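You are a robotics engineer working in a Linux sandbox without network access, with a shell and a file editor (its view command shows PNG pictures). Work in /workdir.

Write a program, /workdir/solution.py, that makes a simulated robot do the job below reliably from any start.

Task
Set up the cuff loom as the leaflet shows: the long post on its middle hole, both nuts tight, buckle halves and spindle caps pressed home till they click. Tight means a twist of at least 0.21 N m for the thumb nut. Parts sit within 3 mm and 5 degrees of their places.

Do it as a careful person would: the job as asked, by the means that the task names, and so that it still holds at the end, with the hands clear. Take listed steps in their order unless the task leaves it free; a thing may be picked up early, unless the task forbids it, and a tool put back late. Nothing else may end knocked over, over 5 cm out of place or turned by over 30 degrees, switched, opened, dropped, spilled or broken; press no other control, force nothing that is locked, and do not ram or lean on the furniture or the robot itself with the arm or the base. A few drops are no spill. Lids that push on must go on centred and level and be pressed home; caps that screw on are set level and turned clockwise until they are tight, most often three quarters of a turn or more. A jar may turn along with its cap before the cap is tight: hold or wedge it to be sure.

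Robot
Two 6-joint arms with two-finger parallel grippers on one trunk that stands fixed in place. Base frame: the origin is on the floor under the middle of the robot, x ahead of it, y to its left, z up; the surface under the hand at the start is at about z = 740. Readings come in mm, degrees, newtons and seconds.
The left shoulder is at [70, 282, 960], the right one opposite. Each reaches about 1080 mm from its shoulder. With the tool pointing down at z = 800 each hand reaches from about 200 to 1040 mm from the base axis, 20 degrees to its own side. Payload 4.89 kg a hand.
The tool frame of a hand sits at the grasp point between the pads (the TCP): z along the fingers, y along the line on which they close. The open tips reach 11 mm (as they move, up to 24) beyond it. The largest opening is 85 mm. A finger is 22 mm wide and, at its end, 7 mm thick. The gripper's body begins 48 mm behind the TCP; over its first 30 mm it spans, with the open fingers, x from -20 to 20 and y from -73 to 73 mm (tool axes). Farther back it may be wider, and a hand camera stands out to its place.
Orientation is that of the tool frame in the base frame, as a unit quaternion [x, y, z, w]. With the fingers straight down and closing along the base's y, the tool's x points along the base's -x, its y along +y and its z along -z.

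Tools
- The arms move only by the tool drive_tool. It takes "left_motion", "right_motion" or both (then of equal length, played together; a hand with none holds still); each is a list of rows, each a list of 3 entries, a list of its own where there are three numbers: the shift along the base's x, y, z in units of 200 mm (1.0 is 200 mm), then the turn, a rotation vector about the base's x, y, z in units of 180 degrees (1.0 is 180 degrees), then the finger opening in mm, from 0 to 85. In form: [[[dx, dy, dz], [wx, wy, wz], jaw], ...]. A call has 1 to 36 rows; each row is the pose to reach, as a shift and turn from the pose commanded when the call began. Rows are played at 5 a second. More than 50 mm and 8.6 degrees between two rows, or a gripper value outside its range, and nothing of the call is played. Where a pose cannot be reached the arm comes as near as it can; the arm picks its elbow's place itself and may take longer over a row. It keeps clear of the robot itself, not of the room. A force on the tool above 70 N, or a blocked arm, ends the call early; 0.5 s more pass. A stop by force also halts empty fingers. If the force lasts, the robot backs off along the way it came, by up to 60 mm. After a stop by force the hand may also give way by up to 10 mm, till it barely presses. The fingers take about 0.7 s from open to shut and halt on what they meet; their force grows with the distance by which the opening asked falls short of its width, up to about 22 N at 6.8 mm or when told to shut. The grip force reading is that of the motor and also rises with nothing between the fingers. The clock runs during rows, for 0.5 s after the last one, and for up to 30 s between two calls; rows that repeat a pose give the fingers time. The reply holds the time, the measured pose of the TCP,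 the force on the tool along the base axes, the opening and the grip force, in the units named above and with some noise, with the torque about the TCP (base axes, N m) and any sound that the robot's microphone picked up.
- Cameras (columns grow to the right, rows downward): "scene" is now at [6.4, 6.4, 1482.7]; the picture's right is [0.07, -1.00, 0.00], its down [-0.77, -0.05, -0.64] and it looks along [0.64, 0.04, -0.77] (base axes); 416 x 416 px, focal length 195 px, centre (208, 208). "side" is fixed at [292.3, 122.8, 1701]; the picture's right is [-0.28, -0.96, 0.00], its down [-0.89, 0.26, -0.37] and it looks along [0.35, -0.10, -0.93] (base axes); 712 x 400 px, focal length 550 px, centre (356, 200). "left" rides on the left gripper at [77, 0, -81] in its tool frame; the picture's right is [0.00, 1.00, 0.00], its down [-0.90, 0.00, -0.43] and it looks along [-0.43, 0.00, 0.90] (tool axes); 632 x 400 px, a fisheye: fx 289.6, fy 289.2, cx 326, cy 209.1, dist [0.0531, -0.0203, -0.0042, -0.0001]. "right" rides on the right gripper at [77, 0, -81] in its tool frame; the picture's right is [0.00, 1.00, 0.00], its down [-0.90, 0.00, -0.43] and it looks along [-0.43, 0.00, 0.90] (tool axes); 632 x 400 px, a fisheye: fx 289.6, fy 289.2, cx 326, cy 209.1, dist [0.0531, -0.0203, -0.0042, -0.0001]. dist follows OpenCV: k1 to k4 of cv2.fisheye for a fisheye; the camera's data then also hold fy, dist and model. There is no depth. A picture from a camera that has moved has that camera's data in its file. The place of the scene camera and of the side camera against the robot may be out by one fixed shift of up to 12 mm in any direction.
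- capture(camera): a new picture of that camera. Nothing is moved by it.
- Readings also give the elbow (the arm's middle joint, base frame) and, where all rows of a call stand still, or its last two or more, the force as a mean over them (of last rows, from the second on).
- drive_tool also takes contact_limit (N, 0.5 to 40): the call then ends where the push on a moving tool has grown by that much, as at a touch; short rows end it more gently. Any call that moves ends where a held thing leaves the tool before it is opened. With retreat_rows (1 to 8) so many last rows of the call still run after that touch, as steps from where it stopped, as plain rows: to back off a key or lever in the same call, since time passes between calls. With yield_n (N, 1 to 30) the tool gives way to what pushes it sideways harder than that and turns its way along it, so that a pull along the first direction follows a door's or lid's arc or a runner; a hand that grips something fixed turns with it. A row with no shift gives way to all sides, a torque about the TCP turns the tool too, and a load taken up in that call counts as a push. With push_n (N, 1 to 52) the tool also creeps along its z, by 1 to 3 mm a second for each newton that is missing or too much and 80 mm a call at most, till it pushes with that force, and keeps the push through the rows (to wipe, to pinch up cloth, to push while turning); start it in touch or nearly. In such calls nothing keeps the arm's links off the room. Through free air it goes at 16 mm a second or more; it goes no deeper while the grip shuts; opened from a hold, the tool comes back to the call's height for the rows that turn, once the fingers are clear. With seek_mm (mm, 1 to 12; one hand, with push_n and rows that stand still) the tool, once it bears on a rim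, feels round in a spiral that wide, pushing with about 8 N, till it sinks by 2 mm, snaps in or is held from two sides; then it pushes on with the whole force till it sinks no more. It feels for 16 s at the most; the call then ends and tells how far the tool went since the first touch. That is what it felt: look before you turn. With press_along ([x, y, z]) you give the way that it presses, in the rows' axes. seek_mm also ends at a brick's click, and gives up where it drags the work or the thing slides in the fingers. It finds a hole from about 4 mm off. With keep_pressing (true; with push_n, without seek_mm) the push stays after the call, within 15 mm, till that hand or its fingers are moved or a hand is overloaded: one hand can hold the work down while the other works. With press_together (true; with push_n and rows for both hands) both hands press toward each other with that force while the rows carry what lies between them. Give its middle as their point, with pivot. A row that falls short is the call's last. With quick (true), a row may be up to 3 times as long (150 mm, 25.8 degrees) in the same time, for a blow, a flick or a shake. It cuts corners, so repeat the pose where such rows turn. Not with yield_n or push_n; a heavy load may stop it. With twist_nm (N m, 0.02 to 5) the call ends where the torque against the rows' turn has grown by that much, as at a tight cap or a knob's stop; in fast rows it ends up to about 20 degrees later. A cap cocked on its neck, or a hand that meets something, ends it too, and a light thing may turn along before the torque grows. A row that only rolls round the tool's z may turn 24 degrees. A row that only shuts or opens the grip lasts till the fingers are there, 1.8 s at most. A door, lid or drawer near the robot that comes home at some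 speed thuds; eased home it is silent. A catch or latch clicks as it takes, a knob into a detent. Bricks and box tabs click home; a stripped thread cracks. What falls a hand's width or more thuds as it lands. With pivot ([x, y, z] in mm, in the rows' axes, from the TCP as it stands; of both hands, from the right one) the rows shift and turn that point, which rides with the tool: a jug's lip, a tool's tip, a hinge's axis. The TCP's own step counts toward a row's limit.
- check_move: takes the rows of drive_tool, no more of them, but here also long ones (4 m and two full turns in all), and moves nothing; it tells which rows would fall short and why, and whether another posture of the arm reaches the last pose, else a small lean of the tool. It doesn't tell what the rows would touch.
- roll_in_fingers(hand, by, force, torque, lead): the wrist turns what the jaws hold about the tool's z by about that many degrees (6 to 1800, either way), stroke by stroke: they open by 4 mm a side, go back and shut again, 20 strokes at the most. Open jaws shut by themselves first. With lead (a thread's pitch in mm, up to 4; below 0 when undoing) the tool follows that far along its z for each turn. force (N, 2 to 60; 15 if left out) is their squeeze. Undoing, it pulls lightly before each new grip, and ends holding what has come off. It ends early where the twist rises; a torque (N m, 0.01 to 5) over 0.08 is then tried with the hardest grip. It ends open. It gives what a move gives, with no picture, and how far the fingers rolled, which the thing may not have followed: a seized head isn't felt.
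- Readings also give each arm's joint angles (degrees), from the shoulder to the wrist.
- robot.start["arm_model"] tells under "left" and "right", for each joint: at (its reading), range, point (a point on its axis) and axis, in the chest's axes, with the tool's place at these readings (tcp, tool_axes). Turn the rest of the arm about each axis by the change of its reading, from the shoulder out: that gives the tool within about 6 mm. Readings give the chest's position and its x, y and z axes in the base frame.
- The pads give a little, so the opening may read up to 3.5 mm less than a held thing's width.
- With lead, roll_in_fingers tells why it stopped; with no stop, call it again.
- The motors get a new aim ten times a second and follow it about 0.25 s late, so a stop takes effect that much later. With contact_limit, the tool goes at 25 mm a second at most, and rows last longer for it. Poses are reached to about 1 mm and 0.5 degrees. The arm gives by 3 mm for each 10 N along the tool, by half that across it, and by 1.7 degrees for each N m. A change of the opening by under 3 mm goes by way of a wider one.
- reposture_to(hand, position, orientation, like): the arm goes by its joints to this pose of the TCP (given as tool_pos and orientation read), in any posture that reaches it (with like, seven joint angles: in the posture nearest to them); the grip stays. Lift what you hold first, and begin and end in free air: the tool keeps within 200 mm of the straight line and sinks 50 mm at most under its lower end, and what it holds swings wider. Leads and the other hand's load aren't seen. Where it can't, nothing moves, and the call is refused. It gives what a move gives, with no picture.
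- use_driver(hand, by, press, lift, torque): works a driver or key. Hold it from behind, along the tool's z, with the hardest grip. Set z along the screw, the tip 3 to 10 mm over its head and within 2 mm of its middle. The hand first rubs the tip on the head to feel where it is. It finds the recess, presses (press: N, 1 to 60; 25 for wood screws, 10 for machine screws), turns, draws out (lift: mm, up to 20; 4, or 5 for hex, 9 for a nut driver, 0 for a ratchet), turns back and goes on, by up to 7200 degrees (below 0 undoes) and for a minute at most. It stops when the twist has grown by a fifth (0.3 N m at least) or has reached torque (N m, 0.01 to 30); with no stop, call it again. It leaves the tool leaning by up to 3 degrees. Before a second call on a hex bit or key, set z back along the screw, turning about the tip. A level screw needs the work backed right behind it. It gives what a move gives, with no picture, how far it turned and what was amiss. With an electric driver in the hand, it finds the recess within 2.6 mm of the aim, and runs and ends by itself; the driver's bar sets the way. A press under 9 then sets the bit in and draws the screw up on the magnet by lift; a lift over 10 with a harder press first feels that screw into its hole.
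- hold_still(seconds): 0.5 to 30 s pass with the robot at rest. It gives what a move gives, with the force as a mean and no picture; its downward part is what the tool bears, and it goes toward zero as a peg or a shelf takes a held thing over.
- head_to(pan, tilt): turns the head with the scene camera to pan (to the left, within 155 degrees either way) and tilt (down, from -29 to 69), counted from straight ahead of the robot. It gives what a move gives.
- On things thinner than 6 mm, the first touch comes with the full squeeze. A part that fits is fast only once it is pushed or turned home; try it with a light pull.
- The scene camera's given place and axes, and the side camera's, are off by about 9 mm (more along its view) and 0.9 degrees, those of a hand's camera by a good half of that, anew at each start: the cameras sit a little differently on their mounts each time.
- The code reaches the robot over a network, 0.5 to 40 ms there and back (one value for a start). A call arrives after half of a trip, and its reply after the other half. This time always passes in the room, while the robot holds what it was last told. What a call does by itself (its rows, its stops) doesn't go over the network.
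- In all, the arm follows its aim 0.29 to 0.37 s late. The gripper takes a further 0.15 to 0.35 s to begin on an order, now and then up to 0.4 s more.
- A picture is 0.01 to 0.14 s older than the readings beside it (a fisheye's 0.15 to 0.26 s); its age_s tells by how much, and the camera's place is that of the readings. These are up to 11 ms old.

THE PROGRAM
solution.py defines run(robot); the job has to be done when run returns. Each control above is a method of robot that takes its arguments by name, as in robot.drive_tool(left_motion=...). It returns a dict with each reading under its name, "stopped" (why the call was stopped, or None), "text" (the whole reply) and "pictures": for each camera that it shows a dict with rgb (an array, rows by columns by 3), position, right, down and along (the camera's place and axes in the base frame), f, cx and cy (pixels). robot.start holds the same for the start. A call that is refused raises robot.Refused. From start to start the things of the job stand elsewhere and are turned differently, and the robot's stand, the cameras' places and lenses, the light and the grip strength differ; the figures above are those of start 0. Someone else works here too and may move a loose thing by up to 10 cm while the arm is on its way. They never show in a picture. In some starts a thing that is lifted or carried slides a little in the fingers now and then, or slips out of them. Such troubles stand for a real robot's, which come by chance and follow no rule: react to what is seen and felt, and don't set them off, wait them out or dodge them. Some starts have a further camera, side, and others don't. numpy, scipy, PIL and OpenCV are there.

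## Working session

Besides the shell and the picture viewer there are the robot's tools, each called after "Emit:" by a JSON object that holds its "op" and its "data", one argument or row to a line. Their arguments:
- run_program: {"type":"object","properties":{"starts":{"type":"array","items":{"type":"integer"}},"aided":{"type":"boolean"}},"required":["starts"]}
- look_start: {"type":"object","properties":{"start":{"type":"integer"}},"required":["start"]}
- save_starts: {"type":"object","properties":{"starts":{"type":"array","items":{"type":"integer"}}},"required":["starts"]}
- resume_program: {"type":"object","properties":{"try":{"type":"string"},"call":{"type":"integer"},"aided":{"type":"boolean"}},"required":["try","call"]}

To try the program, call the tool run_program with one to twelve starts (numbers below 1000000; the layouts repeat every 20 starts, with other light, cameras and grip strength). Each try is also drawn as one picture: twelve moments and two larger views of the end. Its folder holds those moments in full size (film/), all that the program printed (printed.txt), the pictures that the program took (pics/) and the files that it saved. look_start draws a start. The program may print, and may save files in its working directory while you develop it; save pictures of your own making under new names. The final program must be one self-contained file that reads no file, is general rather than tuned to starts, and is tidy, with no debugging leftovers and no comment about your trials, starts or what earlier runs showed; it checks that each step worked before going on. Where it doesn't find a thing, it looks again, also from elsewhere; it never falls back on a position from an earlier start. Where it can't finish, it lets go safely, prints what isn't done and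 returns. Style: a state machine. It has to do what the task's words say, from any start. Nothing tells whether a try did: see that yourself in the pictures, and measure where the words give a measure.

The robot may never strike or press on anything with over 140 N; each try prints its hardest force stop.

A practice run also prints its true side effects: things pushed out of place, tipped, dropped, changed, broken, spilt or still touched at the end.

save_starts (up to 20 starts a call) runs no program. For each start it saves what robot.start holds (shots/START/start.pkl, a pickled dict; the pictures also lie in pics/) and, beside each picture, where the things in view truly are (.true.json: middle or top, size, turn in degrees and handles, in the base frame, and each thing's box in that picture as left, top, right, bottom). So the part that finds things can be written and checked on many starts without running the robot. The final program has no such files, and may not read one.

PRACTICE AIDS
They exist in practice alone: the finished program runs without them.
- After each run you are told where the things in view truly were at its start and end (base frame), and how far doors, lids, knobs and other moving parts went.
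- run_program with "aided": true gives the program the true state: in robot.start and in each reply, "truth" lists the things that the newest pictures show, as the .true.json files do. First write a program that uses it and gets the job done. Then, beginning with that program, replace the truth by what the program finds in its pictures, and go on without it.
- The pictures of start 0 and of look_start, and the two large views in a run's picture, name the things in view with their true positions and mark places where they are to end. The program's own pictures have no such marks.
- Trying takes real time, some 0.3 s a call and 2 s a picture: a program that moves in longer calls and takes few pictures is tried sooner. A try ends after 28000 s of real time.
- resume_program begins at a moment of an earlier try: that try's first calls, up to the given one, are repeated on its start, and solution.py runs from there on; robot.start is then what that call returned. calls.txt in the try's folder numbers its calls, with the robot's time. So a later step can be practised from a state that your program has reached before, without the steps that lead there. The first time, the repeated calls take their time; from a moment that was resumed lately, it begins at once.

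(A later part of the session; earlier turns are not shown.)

View /workdir/runs/027_start115/film.png

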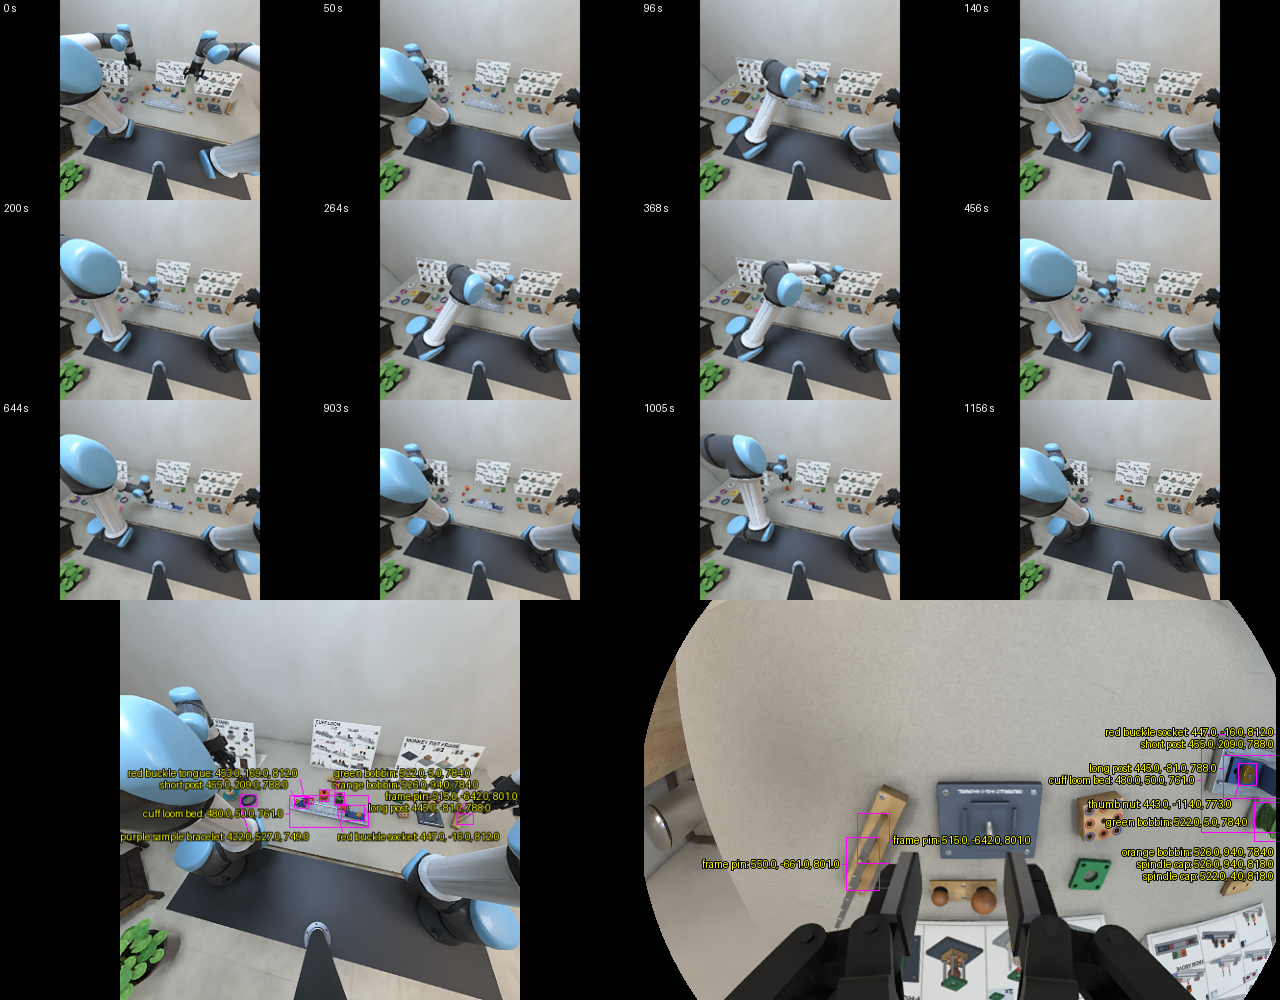

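```bash
cd /workdir; cat src/i_work.py
```

```text
# ----------------------------------------------------------------------------- the state machine

class Worker:
    """Each state is a method that returns the next one.

    survey -> choose -> locate -> pick -> carry -> aim -> approach -> feel -> press -> (fasten)
           -> release -> check -> choose ... -> finish

    A part that doesn't enter goes by withdraw back to carry, and one that is held badly goes to
    set_down. A Fault in any state leads to recover, and from there to set_down or search.
    """

    def __init__(self, robot):
        self.robot, self.arms = robot, [Arm(robot, "left"), Arm(robot, "right")]
        self.bench, self.jobs = Bench(self.arms), leaflet()
        self.planner, self.arm = Planner(self.bench), self.arms[0]
        self.first_views = [arm.view(robot.start) for arm in self.arms]
        self.job = self.part = self.hold = self.in_hand = None
        self.hints, self.leads, self.searched, self.sweeps, self.misses = [], [], [], [], []
        self.faults = self.tries = 0

    def run(self):
        state = self.survey
        while state and self.faults < MOST_FAULTS + 4:
            try:
                state = state()
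            except (Fault, self.robot.Refused, ValueError, cv2.error) as fault:
                print(f"{self.job.name if self.job else 'survey'}: {fault}")
                self.faults += 1
                state = self.recover
        for job in self.jobs:
            if not job.thing:
                print(f"not done: {job.name}")

    # Helpers.

    def hover(self, tool, part):
        """The pose above a tool pose from which a part is seen well."""
        height = max(CLEAR + 25, part.corners[:, 2].max() + 85)
        return self.arm.within_reach(pointing_down((*tool.p[:2], height), facing(tool)))

    def carrying(self, tool):
        """The pose above a tool pose at which the hand and its part clear everything."""
        points = np.vstack([self.in_hand(self.job.kind.shape.corners), hand_points(self.hold.width, self.hold.opening)])
        return tool.shifted((CLEAR - tool(points)[:, 2].min()) * UP)

    def gap(self):
        """From the held part's tip to its place: how far along the part's way, and across it."""
        job, home = self.job, self.planner.home(self.job)
        return job.axes @ home.R.T @ (home(job.tip) - (self.arm.pose @ self.in_hand)(job.tip))

    def along(self, *gap):
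        """The shift in the base frame for one along and across the part's way."""
        return self.planner.home(self.job).R @ self.job.axes[:len(gap)].T @ gap

    def measure(self, view, thing, others=()):
        """Measures a mounted part within the play that it has. Gives the merit."""
        if thing.kind is SPINDLE:
            spread, frame = (0.2, 0.2, 0, 1.5, 1.5, 0), Pose(p=thing.pose([0, 0, 7]))
        else:
            spread, frame = (1, 1, 0, 0, 0, 1), None
        merit, thing.pose = settle([view], thing.kind, thing.pose, [*self.bench.bodies(thing), *others],
                                   spread, frame=frame)
        return merit

    def measure_held(self, view):
        """Measures the part between the pads. If it has slid, it has done so in their plane.

        A spindle shows so little of itself that it is taken to have slid only on strong evidence.
        """
        tool, kind, others = self.arm.pose, self.job.kind, self.bench.bodies()
        pads = tool @ Pose(p=(0, 0, tip_reach(self.hold.width) - 10))
        enough, handicap = (0.62, 0.1) if kind is SPINDLE and not self.tries else (0.88, 0.04)
        fits = [settle([view], kind, tool @ self.in_hand, others, (2, 0.3, 0.5, 0, 0, 0.3), frame=pads)]
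        for drop, lean in product((0, -4, 4, 9), (0, -7, 7, -16, 16)) if fits[0][0] < enough else ():
            start = (tool @ self.in_hand).turned(lean * tool.R[:, 1], pads.p).shifted(-drop * UP)
            merit, pose = settle([view], kind, start, others, (4, 0.3, 4, 0, 6, 0.3), (6, 3, 2, 2), pads)
            fits.append((merit - handicap, pose))
        merit, self.part.pose = best_first(fits)[0]
        self.in_hand = tool.inv() @ self.part.pose
        return merit

    def seek(self):
        """Lets the held part feel round for its hole."""
        self.arm.drive([(self.arm.aim, 0)], push_n=self.job.force, seek_mm=4, press_along=self.along(1).tolist())

    def tug(self):
        """Tells by a light pull whether the held part has latched."""
        held = self.arm.move(self.arm.aim.shifted(self.along(-5)), step=0.5, contact_limit=TOUCH)
        return held and "pop" not in self.arm.text

    def lose(self, spot=None):
        """Begins a search for the job's part, at the spot where it was last."""
        if self.part in self.bench.loose:
            self.bench.loose.remove(self.part)
        self.hints = [self.part.pose] if self.part else []
        spot = self.bench.bed.middle if spot is None else spot
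        self.part, self.searched, self.sweeps = None, [], [600, 450, 720]
        self.leads = [(1.0, spot), (0.62, None), (0.7, spot), (0.5, None), (0.48, None)]
        self.leads += [(0.47 - distance(other, spot) / 2e4, np.array(other))
                       for other in product((380, 560, 740), range(-450, 451, 180), (TABLE,))]
        return self.search

    def visits(self, spot):
        """How often this search has looked round a spot."""
        return 0 if spot is None else sum(distance(spot[:2], other[:2]) < 40 for other in self.searched)

    # The states.

    def survey(self):
        views, self.first_views = self.first_views, []
        self.bench.survey(views)
        return self.choose

    def choose(self):
        """Takes up the next job, with the handiest of the parts for it."""
        self.job = next((job for job in self.jobs if not job.thing), None)
        if not self.job:
            return self.finish
        parts = [thing for thing in self.bench.loose if thing.kind is self.job.kind]
        if self.part not in parts:
            if not parts:
                return self.lose()
            self.part = cheapest((self.planner.taking(self.job, part, self.arms)[0], part) for part in parts)[1]
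        return self.locate

    def search(self):
        """Follows the most promising lead to a missing part: a spot to look round, or the whole table."""
        bench, kind = self.bench, self.job.kind
        promises = [promise - 0.15 * self.visits(spot) for promise, spot in self.leads]
        if max(promises, default=0) < 0.4 or max(arm.time for arm in self.arms) > PATIENCE:
            print(f"{self.job.name}: the {kind.name} is nowhere to be seen")
            return self.finish
        spot = self.leads.pop(np.argmax(promises))[1]
        visits = self.visits(spot)
        views = bench.overview(self.sweeps.pop(0)) if spot is None else bench.look_round(spot, visits)
        self.searched += [] if spot is None else [spot]
        bench.check_bed(views, may_slide=True) or bench.find_bed(views)
        if kind is SPINDLE and not bench.block and bench.find_block(views):
            return self.choose
        hints = [self.planner.home(self.job), *self.hints]
        for merit, thing in bench.candidates(views, kind, spot, hints, was_seen=bool(self.hints)):
            if spot is not None and distance(thing.middle[:2], spot[:2]) < 70 and merit > 0.72 - 0.06 * visits:
                self.part = thing
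                bench.loose.append(thing)
                bench.refresh(views, thing)
                return self.choose
            self.leads.append((merit, thing.middle))
        return self.search

    def locate(self):
        """Looks at the part from close above."""
        part, kind = self.part, self.part.kind
        cost, self.arm, tool, self.hold = self.planner.taking(self.job, part, self.arms)
        if np.isinf(cost):
            raise Fault("neither hand reaches the part")
        self.bench.use(self.arm)
        self.arm.travel(self.hover(tool, part), jaw=min(self.hold.opening + 16, 85))
        view, others = self.arm.view(), self.bench.bodies(part)
        fits = [settle([view], kind, part.pose, others)]
        if kind is SPINDLE:
            merit, pose = settle([view], kind, part.pose, others, (4, 4, 1, 4, 4, 4), (7, 4, 2, 2))
            fits.append((merit - 0.2, pose))
        else:
            fits.append(settle([view], kind, centred([view], kind, part.pose, others), others))
        merit, pose = best_first(fits)[0]
        if merit < (0.4 if kind is SPINDLE else max(0.5, 0.68 - 0.03 * self.faults)):
            self.planner.failed.append(tool)
            raise Fault("the part isn't where it was")
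        part.pose = kind.plainest(pose)
        return self.pick

    def pick(self):
        """Grips the part and lifts it."""
        arm, part, failed = self.arm, self.part, self.planner.failed
        cost, _, tool, hold = self.planner.taking(self.job, part, [arm])
        if np.isinf(cost):
            return self.locate
        failed.append(tool)
        arm.move(tool.at_height(arm.aim.p[2]), jaw=hold.opening)
        if arm.move(tool, step=4, contact_limit=TOUCH) and arm.pose.p[2] > tool.p[2] + 2:
            raise Fault("the fingers met something on their way to the part")
        arm.grip(0)
        if not hold.narrowest < arm.width < hold.width + 4.5:
            raise Fault(f"the fingers closed to {arm.width:.0f} mm, not on the part")
        error = arm.pose.inv() @ tool
        self.in_hand = Pose(turn(turn_vector(error.R) * (0, 1, 0)), error.p * (1, 0, 1)) @ hold.grasp.inv()
        self.hold, self.misses, self.tries, arm.held_width = hold, [], 0, arm.width
        self.bench.loose.remove(part)
        failed.pop()
        short, *across = self.gap()
        skew = turn_vector(self.planner.home(self.job).R.T @ part.pose.R) * (1, 1, not part.kind.is_round)
        if -10 < short < self.job.entry - 3 and np.hypot(*across) < 3 and np.linalg.norm(skew) < 10:
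            return self.press
        arm.rise(self.carrying(arm.aim).p[2])
        return self.carry if hold.direct else self.set_down

    def carry(self):
        """Brings the part to where the camera sees both it and its place."""
        kind = self.job.kind
        cost, tool = self.planner.placing(self.job, self.arm, self.hold, self.in_hand, self.part)
        if cost >= BLOCKED:
            return self.set_down
        back = 60 if kind.material == "blue" else 45 if kind.is_round else 0
        self.arm.travel(self.arm.within_reach(self.carrying(tool.shifted(-back * tool.R[:, 0]))))
        return self.aim

    def aim(self):
        """Measures the part in the hand, the bed, and what the part goes on."""
        job, bench, view, before = self.job, self.bench, self.arm.view(), self.in_hand
        if self.measure_held(view) < (0.35 if job.kind is SPINDLE else 0.5):
            raise Fault("the part isn't held as it should be")
        if distance(self.in_hand(job.tip), before(job.tip)) > 2:
            self.misses = []
        if not bench.check_bed([view], [self.part.body], may_slide=self.tries + self.faults > 0):
            self.tries += 6
            if self.tries < MOST_TRIES and (bench.find_bed([view], [self.part.body])
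                                            or bench.find_bed(bench.overview())):
                bench.use(self.arm)
                return self.carry
            raise Fault("the bed isn't where it was")
        if job.base:
            self.measure(view, job.base.thing, [self.part.body])
        return self.approach

    def approach(self):
        """Brings the part to just before the mouth of its place."""
        arm, job, home = self.arm, self.job, self.planner.home(self.job)
        tool = cheapest((distance(pose.R, arm.aim.R), pose)
                        for pose in (home @ spin @ self.in_hand.inv() for spin in job.kind.turns))[1]
        back, ready = (tool.shifted(self.along(-job.entry - gap)) for gap in (9, 3.5))
        arm.move(back.at_height(max(arm.aim.p[2], back.p[2])))
        if arm.move(back, (ready, 2), step=5, contact_limit=TOUCH) and self.gap()[0] > job.entry + 3:
            return self.withdraw
        return self.feel

    def feel(self):
        """Tries with a light touch whether the part enters, each time at the likeliest spot."""
        arm, job = self.arm, self.job
        start = arm.aim.shifted(self.along(*0.8 * (self.gap() + (-job.entry - 3, *likeliest(self.misses)))))
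        touched = arm.move((start, 3), start.shifted(self.along(9.5)), step=1.5, rest=0, contact_limit=TOUCH)
        if touched and job.kind is SPINDLE and (self.tries % 3 == 2 or self.gap()[0] < job.entry - 3.5):
            self.seek()
        short, *across = self.gap()
        if short < job.entry - 3.5 or "snap" in arm.text:
            return self.press
        self.misses.append(-np.array(across))
        if self.tries % 6 == 5:
            return self.withdraw
        self.tries += 1
        arm.move(arm.aim.shifted(self.along(min(short - job.entry, 0) - 3)), step=2)
        return self.feel

    def press(self):
        """Pushes the part home. If it should click and doesn't, it must stand a tug, or bear a second time."""
        arm, job, clicked = self.arm, self.job, "snap" in self.arm.text
        for more in (0, 2, 4):
            rest = max(self.gap()[0], 0)
            near_home, beyond = (arm.aim.shifted(self.along(way)) for way in (max(rest - 3, 0), rest + 5))
            touched = arm.move((near_home, 3), beyond, step=1.5, contact_limit=job.force + more)
            clicked |= "snap" in arm.text
            home = (touched or -arm.force @ self.along(1) > TOUCH) and self.gap()[0] < job.slack
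            if not touched:
                arm.move(arm.pose)
            if job.clicks:
                home = clicked or home and (more > 0 if job.kind is CAP else self.tug())
            if home:
                return self.fasten if job.kind is NUT else self.release
            if job.kind is SPINDLE and not more and self.gap()[0] > job.slack:
                self.seek()
        print(f"{job.name}: stopped {self.gap()[0]:.1f} mm short of its place")
        return self.withdraw

    def withdraw(self):
        """Takes the part back out, to measure everything again."""
        arm = self.arm
        arm.move(arm.aim.shifted(self.along(min(self.gap()[0] - self.job.entry, 0) - 6)), step=3)
        arm.rise(self.carrying(arm.aim).p[2])
        self.tries += 6 - self.tries % 6
        if self.tries >= MOST_TRIES:
            raise Fault("it doesn't go on")
        return self.carry

    def fasten(self):
        """Runs the nut down stroke by stroke, then twists it tight, asking less where the fingers slip."""
        arm, home, wide, narrow, torque = self.arm, self.planner.home(self.job), 38, 26, TIGHTEST
        yaw = facing(arm.aim) + wrap(home.yaw - facing(arm.aim), 180)
        z = home.p[2] + min(self.gap()[0], 0)
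        arm.grip(wide)
        for _ in range(16):
            height = max(z, TABLE + BED_TOP + FOOT) + NUT.holds[0].grasp.p[2]
            first = pointing_down((*home.p[:2], height), yaw + SWING)
            arm.move(first, jaw=wide)
            rolls = [arm.aim @ Pose.flat(0, 0, 0, angle) for angle in np.linspace(0, 2 * SWING, 5)]
            stroke = [(pose, narrow) for pose in rolls + rolls[-1:]]
            stroke += [(pose, wide) for pose in rolls[::-1] + rolls[:1]]
            z -= 3 * 2 * SWING / 360 * PITCH
            if arm.drive(3 * stroke, twist_nm=SNUG):
                arm.grip(wide)
                arm.move(first)
                arm.read(self.robot.roll_in_fingers(hand=arm.side, by=80, lead=PITCH, torque=torque))
                arm.jaw, torque = arm.width, max(torque - 0.025, TIGHT)
                if "torque asked" in (arm.stopped or ""):
                    arm.grip(self.hold.opening)
                    arm.move(pointing_down(arm.aim.p, yaw))
                    return self.release
        raise Fault("the nut doesn't get tight")

    def release(self):
        """Lets go of the part in its place, and rises to look at it."""
        arm, job, part = self.arm, self.job, self.part
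        part.pose, self.in_hand = self.planner.home(job), None
        if job.kind is NUT:
            part.pose = part.pose.at_height(TABLE + BED_TOP + FOOT)
        arm.grip(self.hold.opening)
        above = self.hover(arm.aim, part)
        arm.move((arm.aim.shifted(30 * UP), 10), arm.aim.at_height(above.p[2]), above, rest=2)
        return self.check

    def check(self):
        """Looks whether the part has stayed in its place."""
        part, before = self.part, self.part.middle
        merit = self.measure(self.arm.view(), part)
        if merit < (0.4 if part.kind is SPINDLE else 0.55) or distance(part.middle, before) > 3:
            raise Fault("the part isn't in its place")
        print(f"{self.job.name}: done")
        self.job.thing, self.faults, self.planner.failed = part, 0, []
        self.bench.mounted.append(part)
        return self.choose

    def set_down(self):
        """Stands the part on a free spot, to take it anew."""
        arm, part = self.arm, self.part
        tool = self.planner.setting_down(self.job, arm, self.hold, self.in_hand, part)
        self.planner.failed.append(tool)
        arm.travel(self.carrying(tool))
        self.measure_held(arm.view())
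        arm.move((tool.shifted(6 * UP), 4), tool.shifted(-12 * UP), step=1.5, contact_limit=3)
        self.planner.failed.pop()
        part.pose, self.in_hand, arm.held_width = arm.pose @ self.in_hand, None, None
        arm.drive([(arm.aim, jaw) for jaw in np.linspace(arm.width, self.hold.opening + 6, 5)])
        arm.rise(CLEAR + 50)
        self.faults += 1
        return self.lose(part.middle) if self.faults < MOST_FAULTS else self.finish

    def recover(self):
        """Gets the hand free after a fault, and goes on from what is known."""
        arm = self.arm
        arm.read(self.robot.hold_still(seconds=0.5))
        if not self.job:
            return self.survey if self.faults < MOST_FAULTS and not self.jobs[0].thing else None
        if arm.held_width:
            arm.rise(self.carrying(arm.aim).p[2])
            return self.set_down
        spot = arm.pose.p if self.in_hand or not self.part else self.part.middle
        self.in_hand = None
        arm.grip(min(arm.width + 12, 85))
        arm.rise(CLEAR + 50)
        return self.lose(spot) if self.faults < MOST_FAULTS else self.finish

    def finish(self):
        """Takes both hands away."""
        self.job = None
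        for arm in self.arms:
            arm.park()


def run(robot):
    Worker(robot).run()
```

```bash
cd /workdir; cat dev_tail.py; cat build.py; cat lg.sh; python3 build.py d
```

```text
# ---- development harness (not part of the final program)
import pickle as _pk, time as _tm, traceback as _tb
np.set_printoptions(suppress=True, precision=2, linewidth=220)
_LOG = open('log.txt', 'w'); _REC = []; _NOW = {'t': 0, 'truth': None, 'n': 0, 'pic': 0}
_NAME = {'red buckle tongue': 'buckle tongue', 'red buckle socket': 'buckle socket', 'bobbin spindle': 'spindle'}
_STD = ('time_s', 'left_', 'right_', 'chest', 'head pan', 'left joints', 'right joints')
def _log(*a):
    _LOG.write(' '.join(str(x) for x in a) + '\n'); _LOG.flush()
_print = print
def print(*a):
    _log('PRINT', *a)
    if not str(a[0]).endswith((': done', 'DROP')) and 'mm short' not in str(a[0]) and not str(a[0]).startswith('not done'): _print('t%.0f' % _NOW['t'], *a)
class _Proxy:
    def __init__(s, r):
        s._r = r; s.start = r.start; s.Refused = r.Refused
        _REC.append(('start', {}, {k: v for k, v in r.start.items()}))
    def __getattr__(s, name):
        f = getattr(s._r, name)
        def call(**kw):
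            o = f(**kw); _NOW['n'] += 1
            _REC.append((name, kw, {k: v for k, v in o.items() if k != 'pictures' or name == 'capture'}))
            if o.get('truth') is not None and name == 'capture':
                t = o['truth']; _NOW['truth'] = t['things'] if isinstance(t, dict) else t
            if 'deaf' in _MODE and int(s.start['left_tool_pos'][0] * 10) % 3 == 0 and 'snap' in o.get('text', ''):
                _log('   (deaf to a snap)'); o = dict(o, text=o['text'].replace('snap', 'xxxx'))
            if name == 'capture':
                _NOW['pic'] += 1; _log('   #%d capture pic %d' % (_NOW['n'], _NOW['pic'])); return o
            _NOW['t'] = o.get('time_s', _NOW['t'])
            h = kw.get('hand') or ('left' if 'left_motion' in kw else 'right' if 'right_motion' in kw else _W[0].arm.side)
            if h + '_tool_pos' in o:
                P = Pose(Rotation.from_quat(o[h + '_orientation']).as_matrix(), o[h + '_tool_pos'])
                _NOW['P'] = P
                _log('   #%d %s%s t%.0f' % (_NOW['n'], h[0], '' if name == 'drive_tool' else ' ' + name, _NOW['t']), P.p, 'yaw %.1f tilt %.1f' % (P.yaw, 180 - P.tilt), 'F', np.round(o[h + '_force'], 1), 'Tz', o[h + '_ft_torque'][2], 'w', o[h + '_width'], 'j6', o[h + '_joint angles'][-1],
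                     {k: v for k, v in kw.items() if 'motion' not in k} or '', *['| ' + l[:150] for l in o['text'].split('\n') if not l.startswith(_STD)])
            return o
        return call
_W = []
def _pose(P): return '%s yaw %.1f tilt %.1f' % (P.p, P.yaw, P.tilt)
def _truth(kind, mid):
    c = [t for t in _NOW['truth'] or [] if _NAME.get(t['name'], t['name']) == kind.name]
    if not c: return ''
    t = min(c, key=lambda t: np.linalg.norm(mid - t['centre']))
    return 'truth-est %s tilt %s' % (t['centre'] - mid, t['tilt'])
def _wrap_state(name):
    f = getattr(Worker, name)
    def g(self, *a):
        _log('STATE', name, self.job.name if self.job else '', 't%.0f' % _NOW['t']); r = f(self, *a)
        if name == 'survey':
            _log('     mounts', [a.mount.values for a in self.arms], 'bed', _pose(self.bench.bed.pose))
            for t in self.bench.loose: _log('     ', t.kind.name, _pose(t.pose))
        return r
    g.__name__ = name; setattr(Worker, name, g)
for _n in 'survey choose locate search pick carry aim approach feel press withdraw fasten release check recover finish set_down'.split():
    if hasattr(Worker, _n): _wrap_state(_n)
_settle, _fit = settle, fit
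import sys as _sys
def settle(views, kind, pose, *a, **k):
    m, p = _settle(views, kind, pose, *a, **k); who = _sys._getframe(1).f_code.co_name
    if who not in ('standing', 'tumbled', 'calibrate', 'find_block', '<listcomp>', '<genexpr>', 'measure_held') or (who == 'measure_held' and len(a) < 3):
        _log('     settle', who, kind.name, 'merit %.2f' % m, _pose(p), 'moved', p(kind.shape.middle) - pose(kind.shape.middle), _truth(kind, p(kind.shape.middle)))
    return m, p
def fit(views, shape, pose, *a, **k):
    p, s = _fit(views, shape, pose, *a, **k)
    if shape is BED.shape: _log('     bed share %.2f' % s, _pose(p), 'moved', p.p - pose.p)
    return p, s
def _show(r): return ['%s %.2f %s t%.0f;' % (t.kind.name, m, np.round(t.middle), t.pose.tilt) for m, t in r[:4]]
_standing = standing
def standing(*a, **k):
    r = _standing(*a, **k); _log('     standing', *_show(r)); return r
_cands = Bench.candidates
def _c(self, *a, **k):
    r = _cands(self, *a, **k); _log('     candidates', *_show(r), _truth(a[1], r[0][1].middle) if r else ''); return r
Bench.candidates = _c
_mh = Worker.measure_held
def _m(self, view):
    b = self.in_hand; m = _mh(self, view); d = self.in_hand @ b.inv()
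    _log('     held merit %.2f' % m, 'change', self.in_hand(self.job.kind.shape.middle) - b(self.job.kind.shape.middle), turn_vector(d.R), _truth(self.job.kind, self.part.middle)); return m
Worker.measure_held = _m
_tk = Planner.taking
def _t(self, job, part, arms):
    r = _tk(self, job, part, arms); _log('     taking cost %.1f' % r[0], r[1].side, _pose(r[2]), 'w', r[3].width, r[3].opening, 'pen %.1f' % r[3].penalty); return r
Planner.taking = _t
_rd = Arm.read
def _r(self, reply, path=()):
    _rd(self, reply, path)
    if path and _W:
        w = _W[0]
        _log('        land', self.pose.p - self.aim.p, *(['gap', w.gap()] if w.in_hand and w.job and w.job not in _DONE and self is w.arm and np.linalg.norm(w.gap()) < 70 else []))
Arm.read = _r
_DONE = []
if 'drop' in _MODE:
    import random as _rnd
    _dropped = set(); _carry, _finish, _check = Worker.carry, Worker.finish, Worker.check
    def carry(self):
        if self.job.name in _dropped or (_ONLY and not any(n in self.job.name for n in _ONLY)): return _carry(self)
        _dropped.add(self.job.name); arm = self.arm
        rnd = _rnd.Random(int(_NOW['t'] * 100))
        tool = self.planner.placing(self.job, arm, self.hold, self.in_hand, self.part)[1]
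        t = rnd.choice([0.0, rnd.random(), rnd.random(), rnd.uniform(0.7, 1)])
        p = arm.aim.p + t * (self.carrying(tool).p - arm.aim.p); way = unit((tool.p - arm.aim.p) * (1, 1, 0))
        goal = Pose(arm.aim.R @ turn([0, rnd.choice([0, 0, 10, 20, -15]), 0]), p - 10 * way)
        if np.isinf(arm.strain(goal)): goal = arm.aim
        arm.move(goal, step=30); arm.held_width = None
        arm.move(goal.shifted(way * rnd.choice([0, 40, 60])), jaw=self.hold.opening, step=20, rest=3)
        arm.pose = goal.shifted(20 * way)
        raise Fault('FORCED DROP')
    def finish(self):
        if self.job and not self.job.thing:
            print('GIVING UP', self.job.name); j = self.job
            self.jobs = [x for x in self.jobs if x is not j and x.base is not j]; self.faults = 0; self.part = None
            return self.choose
        return _finish(self)
    def check(self):
        if self.job.kind is NUT: self.part.pose = self.planner.home(self.job)
        return _check(self)
    Worker.carry, Worker.finish, Worker.check = carry, finish, check
    Worker.fasten = lambda self: self.release
    MOST_FAULTS = 8; PATIENCE = 1900
_run = run
def run(robot):
    t0 = _tm.time(); p = _Proxy(robot)
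    try:
        _W.append(Worker(p))
        for a in _MODE:
            if a.startswith('jobs='): _W[0].jobs = [_W[0].jobs[int(i)] for i in a[5:].split(',')]
        _W[0].run()
    except Exception:
        _print(_tb.format_exc()); _log(_tb.format_exc())
    if _NOW['truth']: _log('END', [(t['name'], t['centre'], t['tilt']) for t in _NOW['truth']])
    _print('real %.0f s, sim %.0f s, calls %d, pics %d' % (_tm.time() - t0, _NOW['t'], _NOW['n'], _NOW['pic']))
    _pk.dump(_REC, open('rec.pkl', 'wb'))
import glob,sys
def text():
    fs=sorted(glob.glob('/workdir/src/*.py'))
    return '\n\n\n'.join(open(f).read().strip('\n') for f in fs)+'\n'
if __name__=='__main__':
    open('/workdir/core.py','w').write(text())
    if 's' in sys.argv[1:]: open('/workdir/solution.py','w').write(text())
    if 'd' in sys.argv[1:]: open('/workdir/solution.py','w').write(text()+'\n_MODE = %r; _ONLY = %r\n'%(sys.argv[2:],[a[5:] for a in sys.argv if a.startswith('only=')])+open('/workdir/dev_tail.py').read())
#!/bin/bash
# usage: lg.sh run from-pattern n  : compact log
awk -v p="$2" '$0~p{f=1} f' /workdir/runs/$1*/log.txt | sed -e 's/the force on the tool changed by as much as was asked.*/TOUCH/' -e 's/the torque grew.*/TWIST/' -e "s/'contact_limit'/cl/" -e 's/  */ /g' | awk '/^ land/{printf " %s",$0;next}{printf "\n%s",$0}' | cut -c1-${4:-230} | head -${3:-60}
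```

```bash
cd /workdir; cat src/a_head.py src/e_arm.py src/g_jobs.py
```

```text
"""Sets up the cuff loom: posts, thumb nuts, buckle halves, spindles, bobbins and caps.

Things are found by colour in the hand cameras' pictures and measured by fitting the edges of
their shapes. A state machine takes the leaflet's steps in order, checks each and repeats what
didn't work. Lengths are in mm, angles in degrees, forces in N.
"""
from functools import cached_property, lru_cache
from itertools import product

import cv2
import numpy as np
from scipy.spatial.transform import Rotation
# ----------------------------------------------------------------------------- arms

ARM_LENGTH, WRIST_ASIDE, WRIST_LENGTH, HAND_LENGTH = 807.0, 133.0, 100.0, 242.0
WRIST_RANGE, MOST_LEAN = 163.0, 62.0
GIVE = 0.15  # How far the arm gives for each newton across the tool; along it, twice as far.


class Fault(Exception):
    """Something didn't go as it should; the message says what."""


class Arm:
    """One arm with its camera: its last readings, the pose it was last told (aim), ways to move."""

    def __init__(self, robot, side):
        self.robot, self.side = robot, side
        self.sign = 1.0 if side == "left" else -1.0
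        self.shoulder = np.array([70.0, 282.0 * self.sign, 960.0])
        self.base = np.array([60.0, 420.0 * self.sign, 960.0])
        self.mount = Unknown(MOUNT, MOUNT_SPREAD, MOUNT)
        self.read(robot.start)
        self.jaw, self.held_width = min(self.width, 85.0), None

    def read(self, reply, path=()):
        """Takes in the reply to a move along a path of poses.

        The aim is where the path ended or was cut short, unless the unloaded tool is far from it.
        """
        self.text, self.stopped, self.width = reply["text"], reply.get("stopped"), reply[f"{self.side}_width"]
        self.pose = Pose(Rotation.from_quat(reply[f"{self.side}_orientation"]).as_matrix(),
                         reply[f"{self.side}_tool_pos"])
        self.time, self.force, along = reply["time_s"], np.array(reply[f"{self.side}_force"]), self.pose.R[:, 2]
        self.aim = self.pose.shifted(-GIVE * (self.force + along * (self.force @ along)))
        if path and "row's line" in self.text:
            i = max(1, np.argmin([distance(pose.p, self.aim.p) for pose in path]))
            way = unit(path[i].p - path[i - 1].p)
            told = path[i].shifted(way * ((self.aim.p - path[i].p) @ way))
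        elif path and not self.stopped:
            told = path[-1]
        else:
            return
        shift, twist = self.aim.p - told.p, turn_vector(self.aim.R @ told.R.T)
        if np.linalg.norm(shift) < 3.5 and np.linalg.norm(twist) < 2:
            self.aim = Pose(turn(0.15 * twist) @ told.R, told.p + 0.15 * shift)

    def view(self, reply=None):
        reply = reply or self.robot.capture(camera=self.side)
        return View(reply["pictures"][self.side], self.pose, self.width, self.mount)

    def drive(self, steps, **options):
        """Plays (pose, opening) steps in as many calls as they need. Tells if one was stopped."""
        for first in range(0, len(steps), 36):
            part, start = steps[first:first + 36], self.aim
            rows = [[((pose.p - start.p) / 200).tolist(), (turn_vector(pose.R @ start.R.T) / 180).tolist(),
                     float(jaw)] for pose, jaw in part]
            reply = self.robot.drive_tool(**{f"{self.side}_motion": rows}, **options)
            self.read(reply, [] if "push_n" in options else [start] + [pose for pose, _ in part])
            self.jaw = part[-1][1]
            if self.held_width and (self.width < self.held_width - 5 or "left the tool" in self.text):
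                self.held_width = None
                raise Fault("the part slipped out of the fingers")
            if "out of reach" in self.text:
                raise Fault(f"the {self.side} hand can't reach that far")
            if self.stopped:
                if not options:
                    raise Fault(f"the {self.side} hand was stopped: {self.stopped}")
                return True
        return False

    def wrist(self, pose):
        """About how far the last joint stands from its middle at this pose."""
        return wrap(facing(pose) - 180 - heading(pose.p - HAND_LENGTH * pose.R[:, 2] - self.shoulder))

    def stretch(self, pose):
        """How far upper arm and forearm are stretched at a pose, as a share of their length."""
        wrist = pose.p - HAND_LENGTH * pose.R[:, 2] - self.base
        sine, cosine = unit([pose.R[:, 2] @ unit(wrist * (1, 1, 0)), -pose.R[2, 2]])
        out = np.sqrt(max(wrist[:2] @ wrist[:2] - WRIST_ASIDE ** 2, 0))
        return np.hypot(out - WRIST_LENGTH * cosine, wrist[2] - WRIST_LENGTH * sine) / ARM_LENGTH

    def strain(self, pose, swing=0.0):
        """How awkward it is to work at a pose and to rise from it; infinite if it can't be done."""
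        lean, stretches = 180 - pose.tilt, [self.stretch(pose.shifted(z * UP)) for z in (0, 100)]
        wrist = (abs(self.wrist(pose)) + swing + lean / 2) / WRIST_RANGE
        if max(*stretches, 0.24 / min(stretches), wrist, lean / MOST_LEAN) > 1 or pose.p[0] < 250:
            return np.inf
        return 3 * max(stretches) ** 6 + wrist ** 4 + max(0.0, -self.sign * pose.p[1] - 100) / 100

    def within_reach(self, pose):
        """A pose drawn toward the arm's base as far as need be."""
        while self.stretch(pose) > 1:
            pose = pose.shifted(5 * unit((self.base - pose.p) * (1, 1, 0)))
        return pose

    def line(self, start, end, jaw, step=40.0, twist=8.0):
        """Steps along a straight line, turning the way that keeps the wrist within its range."""
        shift, spin = end.p - start.p, wrap(facing(end) - facing(start))
        spin += 360 * round((self.wrist(end) - self.wrist(start) + wrap(
            heading(end.p - self.shoulder) - heading(start.p - self.shoulder)) - spin) / 360)
        lean = turn_vector(start.R.T @ turn(-spin * UP) @ end.R)
        angle = abs(spin) + np.linalg.norm(lean)
        count = int(max(1, np.ceil(np.linalg.norm(shift) / step), np.ceil(angle / twist)))
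        return [(Pose(turn(spin * t * UP) @ start.R @ turn(lean * t), start.p + shift * t), jaw)
                for t in np.arange(1, count + 1) / count]

    def move(self, *targets, jaw=None, step=40.0, twist=8.0, rest=1, **options):
        """Goes through poses, each with the step given or as (pose, its own step)."""
        jaw, steps, at = self.jaw if jaw is None else jaw, [], self.aim
        for target in targets:
            pose, length = target if isinstance(target, tuple) else (target, step)
            steps += self.line(at, pose, jaw, length, twist)
            at = pose
        return self.drive(steps + steps[-1:] * rest, **options)

    def travel(self, goal, jaw=None):
        """Goes to a pose at the higher of both ends' levels, crossing and turning near the robot."""
        def corner(pose, x):
            point = np.array([x, pose.p[1], level])
            swing = heading(point - self.shoulder) - heading(pose.p - self.shoulder)
            return self.within_reach(Pose(turn(swing * UP) @ pose.R, point))
        start = self.aim
        level = max(start.p[2], goal.p[2]) + 25 * distance(start.R[2], goal.R[2])
        lean = max(np.hypot(*pose.R[:2, 2]) for pose in (start, goal))
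        x = max(min(start.p[0], goal.p[0]), 290 + HAND_LENGTH * lean)
        self.move(corner(start, start.p[0]), corner(start, x), corner(goal, x), corner(goal, goal.p[0]), goal,
                  jaw=jaw, step=30 if self.held_width else 40, rest=2)

    def rise(self, height):
        self.move(self.within_reach(self.aim.at_height(max(height, self.aim.p[2]))), step=20)

    def grip(self, jaw):
        self.held_width = None
        self.drive([(self.aim, jaw)])

    def park(self):
        goal = pointing_down((430, 540 * self.sign, 1000), 180)
        if distance(self.aim.p, goal.p) > 20:
            self.travel(goal)
# ----------------------------------------------------------------------------- the leaflet

TOUCH = 4.0  # The push that counts as a touch.
SWING, PITCH = 45.0, 1.25  # Half a stroke on a nut, and its thread.
SNUG, TIGHT, TIGHTEST = 0.12, 0.245, 0.32  # Twists on a nut (N m): seated, least accepted, first asked.
DETOUR = 20.0  # The cost of setting a part down to take it anew.
MOST_TRIES, MOST_FAULTS = 24, 14  # For one grip, and for one job.
PATIENCE = 2700.0  # The time (s) after which a missing part is given up.


class Job:
    """One part to mount, at `place` on the part of the job `base`, or on the bed.

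    It goes there along `way` (its own axes), with its point `tip` entering `entry` before, and is
    pushed home with `force`.
    """

    def __init__(self, name, kind, place, entry, force, base=None, tip=(0, 0, 0), way=(0, 0, -1), clicks=False):
        self.name, self.kind, self.place, self.base = name, kind, place, base
        self.entry, self.force, self.tip, self.clicks = entry, force, tip, clicks
        self.axes = np.array([way, (0, 1, 0), np.cross(way, (0, 1, 0))], float)
        self.slack = 4.5 if kind.is_round and not clicks else 2.0
        self.thing = None


def leaflet():
    """The jobs in the leaflet's order."""
    posts = [Job(kind.name, kind, Pose.flat(x, 0, BED_TOP, yaw) @ Pose(p=(hole, 0, 0)), 24, 10, tip=(-hole, 0, 0))
             for kind, x, yaw, hole in zip((SHORT_POST, LONG_POST), STUDS.values(), (0, 180), (44, 64.3))]
    nuts = [Job(f"nut of the {name} post", NUT, Pose.flat(x, 0, STUD_TOP - 9), 9, 6) for name, x in STUDS.items()]
    buckles = [Job(kind.name, kind, Pose.flat(x, 0, BUCKLE_BASE, 180), 25, 12, post, (tip, 0, BUCKLE / 2), (1, 0, 0),
                   clicks=True)
               for kind, x, tip, post in zip((TONGUE, SOCKET), (22.7, 10.3), (24, 0), posts)]
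    spindles = [Job(f"spindle of the {name} bobbin", SPINDLE, Pose.flat(x, y, 4), 14, 7)
                for name, (x, y) in TAB_HOLES.items()]
    bobbins = [Job(kind.name, kind, Pose.flat(0, 0, 18), 57, 8, spindle)
               for kind, spindle in zip((ORANGE, GREEN), spindles)]
    caps = [Job(f"cap of the {name} bobbin", CAP, Pose.flat(0, 0, 65), 10, 12, spindle, clicks=True)
            for name, spindle in zip(TAB_HOLES, spindles)]
    return posts + nuts + buckles + spindles + bobbins + caps


def likeliest(misses):
    """Where, across its way, a part is most likely to enter after it didn't at these offsets."""
    offsets = np.array(list(product(np.arange(-4, 4.1, 0.25), repeat=2)))
    odds = -2 * np.log1p((offsets ** 2).sum(1))
    for miss in misses:
        odds -= 3 * np.exp(-2 * ((offsets - miss) ** 2).sum(1))
    return offsets[odds.argmax()]
```

Emit:
{"op": "run_program", "data": {
  "starts": [115,108,100,110,113],
  "aided": true
}}

```text
start 115: the program ran to its end; ended at 763 s after 259 calls; force stops 0; side effects: none; picture: runs/028_start115/film.png
truly, at the start (base frame, mm): cuff loom bed middle [482.0, 50.0, 761.0], turned -92.0 degrees; short post middle [617.0, -50.0, 770.0], turned 89.0 degrees; long post middle [680.0, 199.0, 770.0], turned -110.0 degrees; bobbin spindle middle [698.0, 76.0, 781.0], turned 90.0 degrees; orange bobbin middle [654.0, 316.0, 762.0], turned -8.0 degrees; bobbin spindle middle [698.0, 24.0, 781.0], turned 90.0 degrees; green bobbin middle [731.0, -152.0, 762.0], turned 123.0 degrees; red buckle tongue middle [545.0, -236.0, 746.0], turned -35.0 degrees; red buckle socket middle [561.0, 336.0, 746.0], turned 170.0 degrees; thumb nut middle [403.0, 417.0, 747.0], turned 28.0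 degrees; thumb nut middle [416.0, -246.0, 747.0], turned -126.0 degrees; spindle cap middle [442.0, 308.0, 749.0], turned 55.0 degrees; spindle cap middle [684.0, -87.0, 749.0], turned -144.0 degrees; white sample bracelet middle [544.0, 523.0, 749.0], turned -58.0 degrees; purple sample bracelet middle [422.0, 527.0, 749.0], turned 132.0 degrees; pin block middle [523.0, -360.0, 752.0], turned -78.0 degrees
truly, at the end (base frame, mm): cuff loom bed middle [481.0, 50.0, 761.0], turned -92.0 degrees; short post middle [455.0, 208.0, 788.0], turned -93.0 degrees; long post middle [446.0, -80.0, 788.0], turned 81.0 degrees; bobbin spindle middle [526.0, 94.0, 782.0], turned 88.0 degrees; orange bobbin middle [527.0, 94.0, 784.0], turned -10.0 degrees; bobbin spindle middle [523.0, 4.0, 782.0], turned 87.0 degrees; green bobbin middle [523.0, 5.0, 784.0], turned 119.0 degrees; red buckle tongue middle [453.0, 167.0, 812.0], turned 179.0 degrees; red buckle socket middle [448.0, -16.0, 813.0], turned 92.0 degrees; thumb nut middle [456.0, 236.0, 773.0], turned -92.0 degrees; thumb nut middle [444.0, -113.0, 773.0], turned -58.0 degrees; spindle cap middle [526.0, 94.0, 818.0], turned -17.0 degrees; spindle cap middle [523.0, 4.0, 818.0], turned -147.0 degrees; frame pin middle [515.0, -642.0, 801.0], turned 90.0 degrees; purple sample bracelet middle [422.0, 527.0, 749.0], turned 132.0 degrees; frame pin middle [550.0, -661.0, 801.0], turned 90.0 degrees
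real 329 s, sim 763 s, calls 259, pics 46

start 108: the program ran to its end; ended at 2386 s after 822 calls; force stops 0; side effects: none; picture: runs/028_start108/film.png
truly, at the start (base frame, mm): cuff loom bed middle [554.0, -50.0, 761.0], turned -90.0 degrees; short post middle [621.0, -247.0, 770.0], turned 85.0 degrees; long post middle [669.0, 121.0, 770.0], turned -92.0 degrees; bobbin spindle middle [698.0, -24.0, 781.0], turned 90.0 degrees; orange bobbin middle [428.0, 194.0, 762.0], turned 113.0 degrees; bobbin spindle middle [698.0, -76.0, 781.0], turned 90.0 degrees; green bobbin middle [749.0, -266.0, 762.0], turned -164.0 degrees; red buckle tongue middle [523.0, -324.0, 746.0], turned -17.0 degrees; red buckle socket middle [525.0, 269.0, 746.0], turned -155.0 degrees; thumb nut middle [592.0, 259.0, 747.0], turned -3.0 degrees; thumb nut middle [423.0, -163.0, 747.0], turned 37.0 degrees; spindle cap middle [753.0, 71.0, 749.0], turned -55.0 degrees; spindle cap middle [311.0, -179.0, 749.0], turned 14.0 degrees; guide plate middle [628.0, -450.0, 745.0], turned -98.0 degrees; pin block middle [523.0, -460.0, 752.0], turned -78.0 degrees; white sample bracelet middle [544.0, 423.0, 749.0], turned -58.0 degrees
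truly, at the end (base frame, mm): cuff loom bed middle [554.0, -50.0, 761.0], turned -90.0 degrees; short post middle [523.0, 108.0, 788.0], turned -90.0 degrees; long post middle [522.0, -182.0, 788.0], turned 81.0 degrees; bobbin spindle middle [597.0, -95.0, 782.0], turned -104.0 degrees; orange bobbin middle [597.0, -5.0, 784.0], turned 113.0 degrees; bobbin spindle middle [597.0, -5.0, 782.0], turned -34.0 degrees; green bobbin middle [597.0, -95.0, 784.0], turned -156.0 degrees; red buckle tongue middle [523.0, 67.0, 812.0], turned -179.0 degrees; red buckle socket middle [522.0, -117.0, 813.0], turned -61.0 degrees; thumb nut middle [523.0, 135.0, 773.0], turned -115.0 degrees; thumb nut middle [522.0, -215.0, 773.0], turned 103.0 degrees; spindle cap middle [597.0, -95.0, 818.0], turned -56.0 degrees; spindle cap middle [598.0, -5.0, 818.0], turned -4.0 degrees; teal tier middle [443.0, 550.0, 761.0], turned -86.0 degrees; purple sample bracelet middle [422.0, 427.0, 749.0], turned 132.0 degrees; pin block middle [523.0, -460.0, 752.0], turned -78.0 degrees
t63 survey: the close pictures don't show the parts where the overview did
t126 survey: the close pictures don't show the parts where the overview did
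t721 short post: the part slipped out of the fingers
t1278 buckle socket: the part slipped out of the fingers
t1367 spindle of the orange bobbin: the part slipped out of the fingers
t1433 spindle of the orange bobbin: the right hand was stopped: stopped in row 7 (right hand): the arm was blocked (arm near the robot's body); the commanded pose is now the measured one
t1510 spindle of the orange bobbin: the right hand was stopped: stopped in row 6 (right hand): the arm was blocked (arm near the robot's body); the commanded pose is now the measured one
t1514 spindle of the orange bobbin: the right hand can't reach that far
t1518 spindle of the orange bobbin: the right hand can't reach that far
t1522 spindle of the orange bobbin: the right hand can't reach that far
t1526 spindle of the orange bobbin: the right hand can't reach that far
t1530 spindle of the orange bobbin: the right hand can't reach that far
t1823 spindle of the green bobbin: the part slipped out of the fingers
t2306 cap of the green bobbin: the part isn't where it was
real 1134 s, sim 2386 s, calls 822, pics 249

start 100: the program ran to its end; ended at 920 s after 322 calls; force stops 0; side effects: none; picture: runs/028_start100/film.png
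truly, at the start (base frame, mm): cuff loom bed middle [604.0, 50.0, 761.0], turned -90.0 degrees; short post middle [668.0, -110.0, 770.0], turned 88.0 degrees; long post middle [702.0, 242.0, 770.0], turned -71.0 degrees; bobbin spindle middle [748.0, 76.0, 781.0], turned 90.0 degrees; orange bobbin middle [492.0, 344.0, 762.0], turned 26.0 degrees; bobbin spindle middle [748.0, 24.0, 781.0], turned 90.0 degrees; green bobbin middle [718.0, -253.0, 762.0], turned 0.0 degrees; red buckle tongue middle [621.0, -269.0, 746.0], turned 20.0 degrees; red buckle socket middle [597.0, 357.0, 746.0], turned -169.0 degrees; thumb nut middle [698.0, 382.0, 747.0], turned 90.0 degrees; thumb nut middle [748.0, -139.0, 747.0], turned 80.0 degrees; spindle cap middle [491.0, 232.0, 749.0], turned -36.0 degrees; spindle cap middle [493.0, -186.0, 749.0], turned -54.0 degrees; white sample bracelet middle [594.0, 523.0, 749.0], turned -58.0 degrees; pin block middle [573.0, -360.0, 752.0], turned -78.0 degrees; purple sample bracelet middle [472.0, 527.0, 749.0], turned 132.0 degrees
truly, at the end (base frame, mm): cuff loom bed middle [604.0, 50.0, 761.0], turned -90.0 degrees; short post middle [573.0, 207.0, 788.0], turned -89.0 degrees; long post middle [573.0, -82.0, 788.0], turned 85.0 degrees; bobbin spindle middle [648.0, 95.0, 782.0], turned 90.0 degrees; orange bobbin middle [647.0, 95.0, 784.0], turned 24.0 degrees; bobbin spindle middle [648.0, 5.0, 782.0], turned 90.0 degrees; green bobbin middle [648.0, 5.0, 784.0], turned 10.0 degrees; red buckle tongue middle [573.0, 167.0, 812.0], turned -178.0 degrees; red buckle socket middle [573.0, -17.0, 813.0], turned 139.0 degrees; thumb nut middle [573.0, 235.0, 773.0], turned -20.0 degrees; thumb nut middle [573.0, -115.0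, 773.0], turned 147.0 degrees; spindle cap middle [648.0, 95.0, 818.0], turned -36.0 degrees; spindle cap middle [648.0, 5.0, 818.0], turned -53.0 degrees; purple sample bracelet middle [472.0, 527.0, 749.0], turned 132.0 degrees; frame pin middle [565.0, -642.0, 801.0], turned 90.0 degrees; pink tier middle [348.0, 530.0, 761.0], turned -103.0 degrees
t103 short post: the part slipped out of the fingers
t139 short post: the part slipped out of the fingers
t182 short post: the part slipped out of the fingers
t601 buckle tongue: the part slipped out of the fingers
real 399 s, sim 920 s, calls 322, pics 63

start 110: the program ran to its end; ended at 889 s after 311 calls; force stops 0; side effects: none; picture: runs/028_start110/film.png
truly, at the start (base frame, mm): cuff loom bed middle [469.0, 95.0, 761.0], turned -85.0 degrees; short post middle [617.0, -119.0, 770.0], turned 79.0 degrees; long post middle [670.0, 308.0, 770.0], turned -86.0 degrees; bobbin spindle middle [698.0, 126.0, 781.0], turned 90.0 degrees; orange bobbin middle [672.0, -20.0, 762.0], turned -76.0 degrees; bobbin spindle middle [698.0, 74.0, 781.0], turned 90.0 degrees; green bobbin middle [748.0, -106.0, 762.0], turned -16.0 degrees; red buckle tongue middle [569.0, -201.0, 746.0], turned 8.0 degrees; red buckle socket middle [408.0, 370.0, 746.0], turned -173.0 degrees; thumb nut middle [679.0, 479.0, 747.0], turned 178.0 degrees; thumb nut middle [635.0, -228.0, 747.0], turned 25.0 degrees; spindle cap middle [501.0, 441.0, 749.0], turned -33.0 degrees; spindle cap middle [680.0, -136.0, 749.0], turned 89.0 degrees; cuff loom leaflet middle [911.0, 211.0, 873.0], turned -86.0 degrees; pin block middle [523.0, -310.0, 752.0], turned -78.0 degrees; guide plate middle [628.0, -300.0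, 745.0], turned -98.0 degrees
truly, at the end (base frame, mm): cuff loom bed middle [468.0, 95.0, 761.0], turned -85.0 degrees; short post middle [422.0, 250.0, 788.0], turned -82.0 degrees; long post middle [449.0, -39.0, 788.0], turned 88.0 degrees; bobbin spindle middle [507.0, 144.0, 782.0], turned 86.0 degrees; orange bobbin middle [507.0, 144.0, 784.0], turned -78.0 degrees; bobbin spindle middle [516.0, 54.0, 782.0], turned 85.0 degrees; green bobbin middle [515.0, 54.0, 784.0], turned -11.0 degrees; red buckle tongue middle [426.0, 209.0, 812.0], turned 4.0 degrees; red buckle socket middle [443.0, 25.0, 812.0], turned -125.0 degrees; thumb nut middle [420.0, 276.0, 773.0], turned 84.0 degrees; thumb nut middle [452.0, -72.0, 773.0], turned 70.0 degrees; spindle cap middle [507.0, 144.0, 818.0], turned -37.0 degrees; spindle cap middle [516.0, 54.0, 818.0], turned 94.0 degrees; frame pin middle [515.0, -592.0, 801.0], turned 90.0 degrees; frame pin middle [550.0, -611.0, 801.0], turned 90.0 degrees; purple sample bracelet middle [422.0, 577.0, 749.0], turned 132.0 degrees
t99 short post: the part slipped out of the fingers
t220 nut of the short post: the part slipped out of the fingers
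t423 nut of the long post: the part slipped out of the fingers
real 382 s, sim 889 s, calls 311, pics 58

start 113: the program ran to its end; ended at 790 s after 268 calls; force stops 0; side effects: none; picture: runs/028_start113/film.png
truly, at the start (base frame, mm): cuff loom bed middle [554.0, -50.0, 761.0], turned -90.0 degrees; short post middle [619.0, -208.0, 770.0], turned 93.0 degrees; long post middle [644.0, 176.0, 770.0], turned -89.0 degrees; bobbin spindle middle [698.0, -24.0, 781.0], turned 90.0 degrees; orange bobbin middle [717.0, 55.0, 762.0], turned -35.0 degrees; bobbin spindle middle [698.0, -76.0, 781.0], turned 90.0 degrees; green bobbin middle [722.0, -138.0, 762.0], turned -36.0 degrees; red buckle tongue middle [496.0, -334.0, 746.0], turned -5.0 degrees; red buckle socket middle [480.0, 231.0, 746.0], turned -168.0 degrees; thumb nut middle [337.0, -6.0, 747.0], turned -122.0 degrees; thumb nut middle [739.0, -300.0, 747.0], turned -152.0 degrees; spindle cap middle [777.0, 157.0, 749.0], turned 74.0 degrees; spindle cap middle [670.0, -217.0, 749.0], turned 0.0 degrees; guide plate middle [628.0, -450.0, 745.0], turned -98.0 degrees; ball post middle [643.0, -535.0, 756.0], turned -90.0 degrees; knot frame leaflet middle [817.0, -610.0, 873.0], turned -90.0 degrees
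truly, at the end (base frame, mm): cuff loom bed middle [554.0, -50.0, 761.0], turned -90.0 degrees; short post middle [522.0, 108.0, 788.0], turned -88.0 degrees; long post middle [523.0, -181.0, 788.0], turned 83.0 degrees; bobbin spindle middle [597.0, -95.0, 782.0], turned 90.0 degrees; orange bobbin middle [597.0, -5.0, 784.0], turned -33.0 degrees; bobbin spindle middle [597.0, -5.0, 782.0], turned 90.0 degrees; green bobbin middle [598.0, -95.0, 784.0], turned -36.0 degrees; red buckle tongue middle [522.0, 67.0, 812.0], turned -179.0 degrees; red buckle socket middle [523.0, -117.0, 813.0], turned 41.0 degrees; thumb nut middle [522.0, 135.0, 773.0], turned 136.0 degrees; thumb nut middle [523.0, -215.0, 773.0], turned -89.0 degrees; spindle cap middle [597.0, -95.0, 818.0], turned 95.0 degrees; spindle cap middle [597.0, -5.0, 818.0], turned 0.0 degrees; teal tier middle [443.0, 550.0, 761.0], turned -86.0 degrees; purple sample bracelet middle [422.0, 427.0, 749.0], turned 132.0 degrees; pin block middle [523.0, -460.0, 752.0], turned -78.0 degrees
real 330 s, sim 790 s, calls 268, pics 47
```

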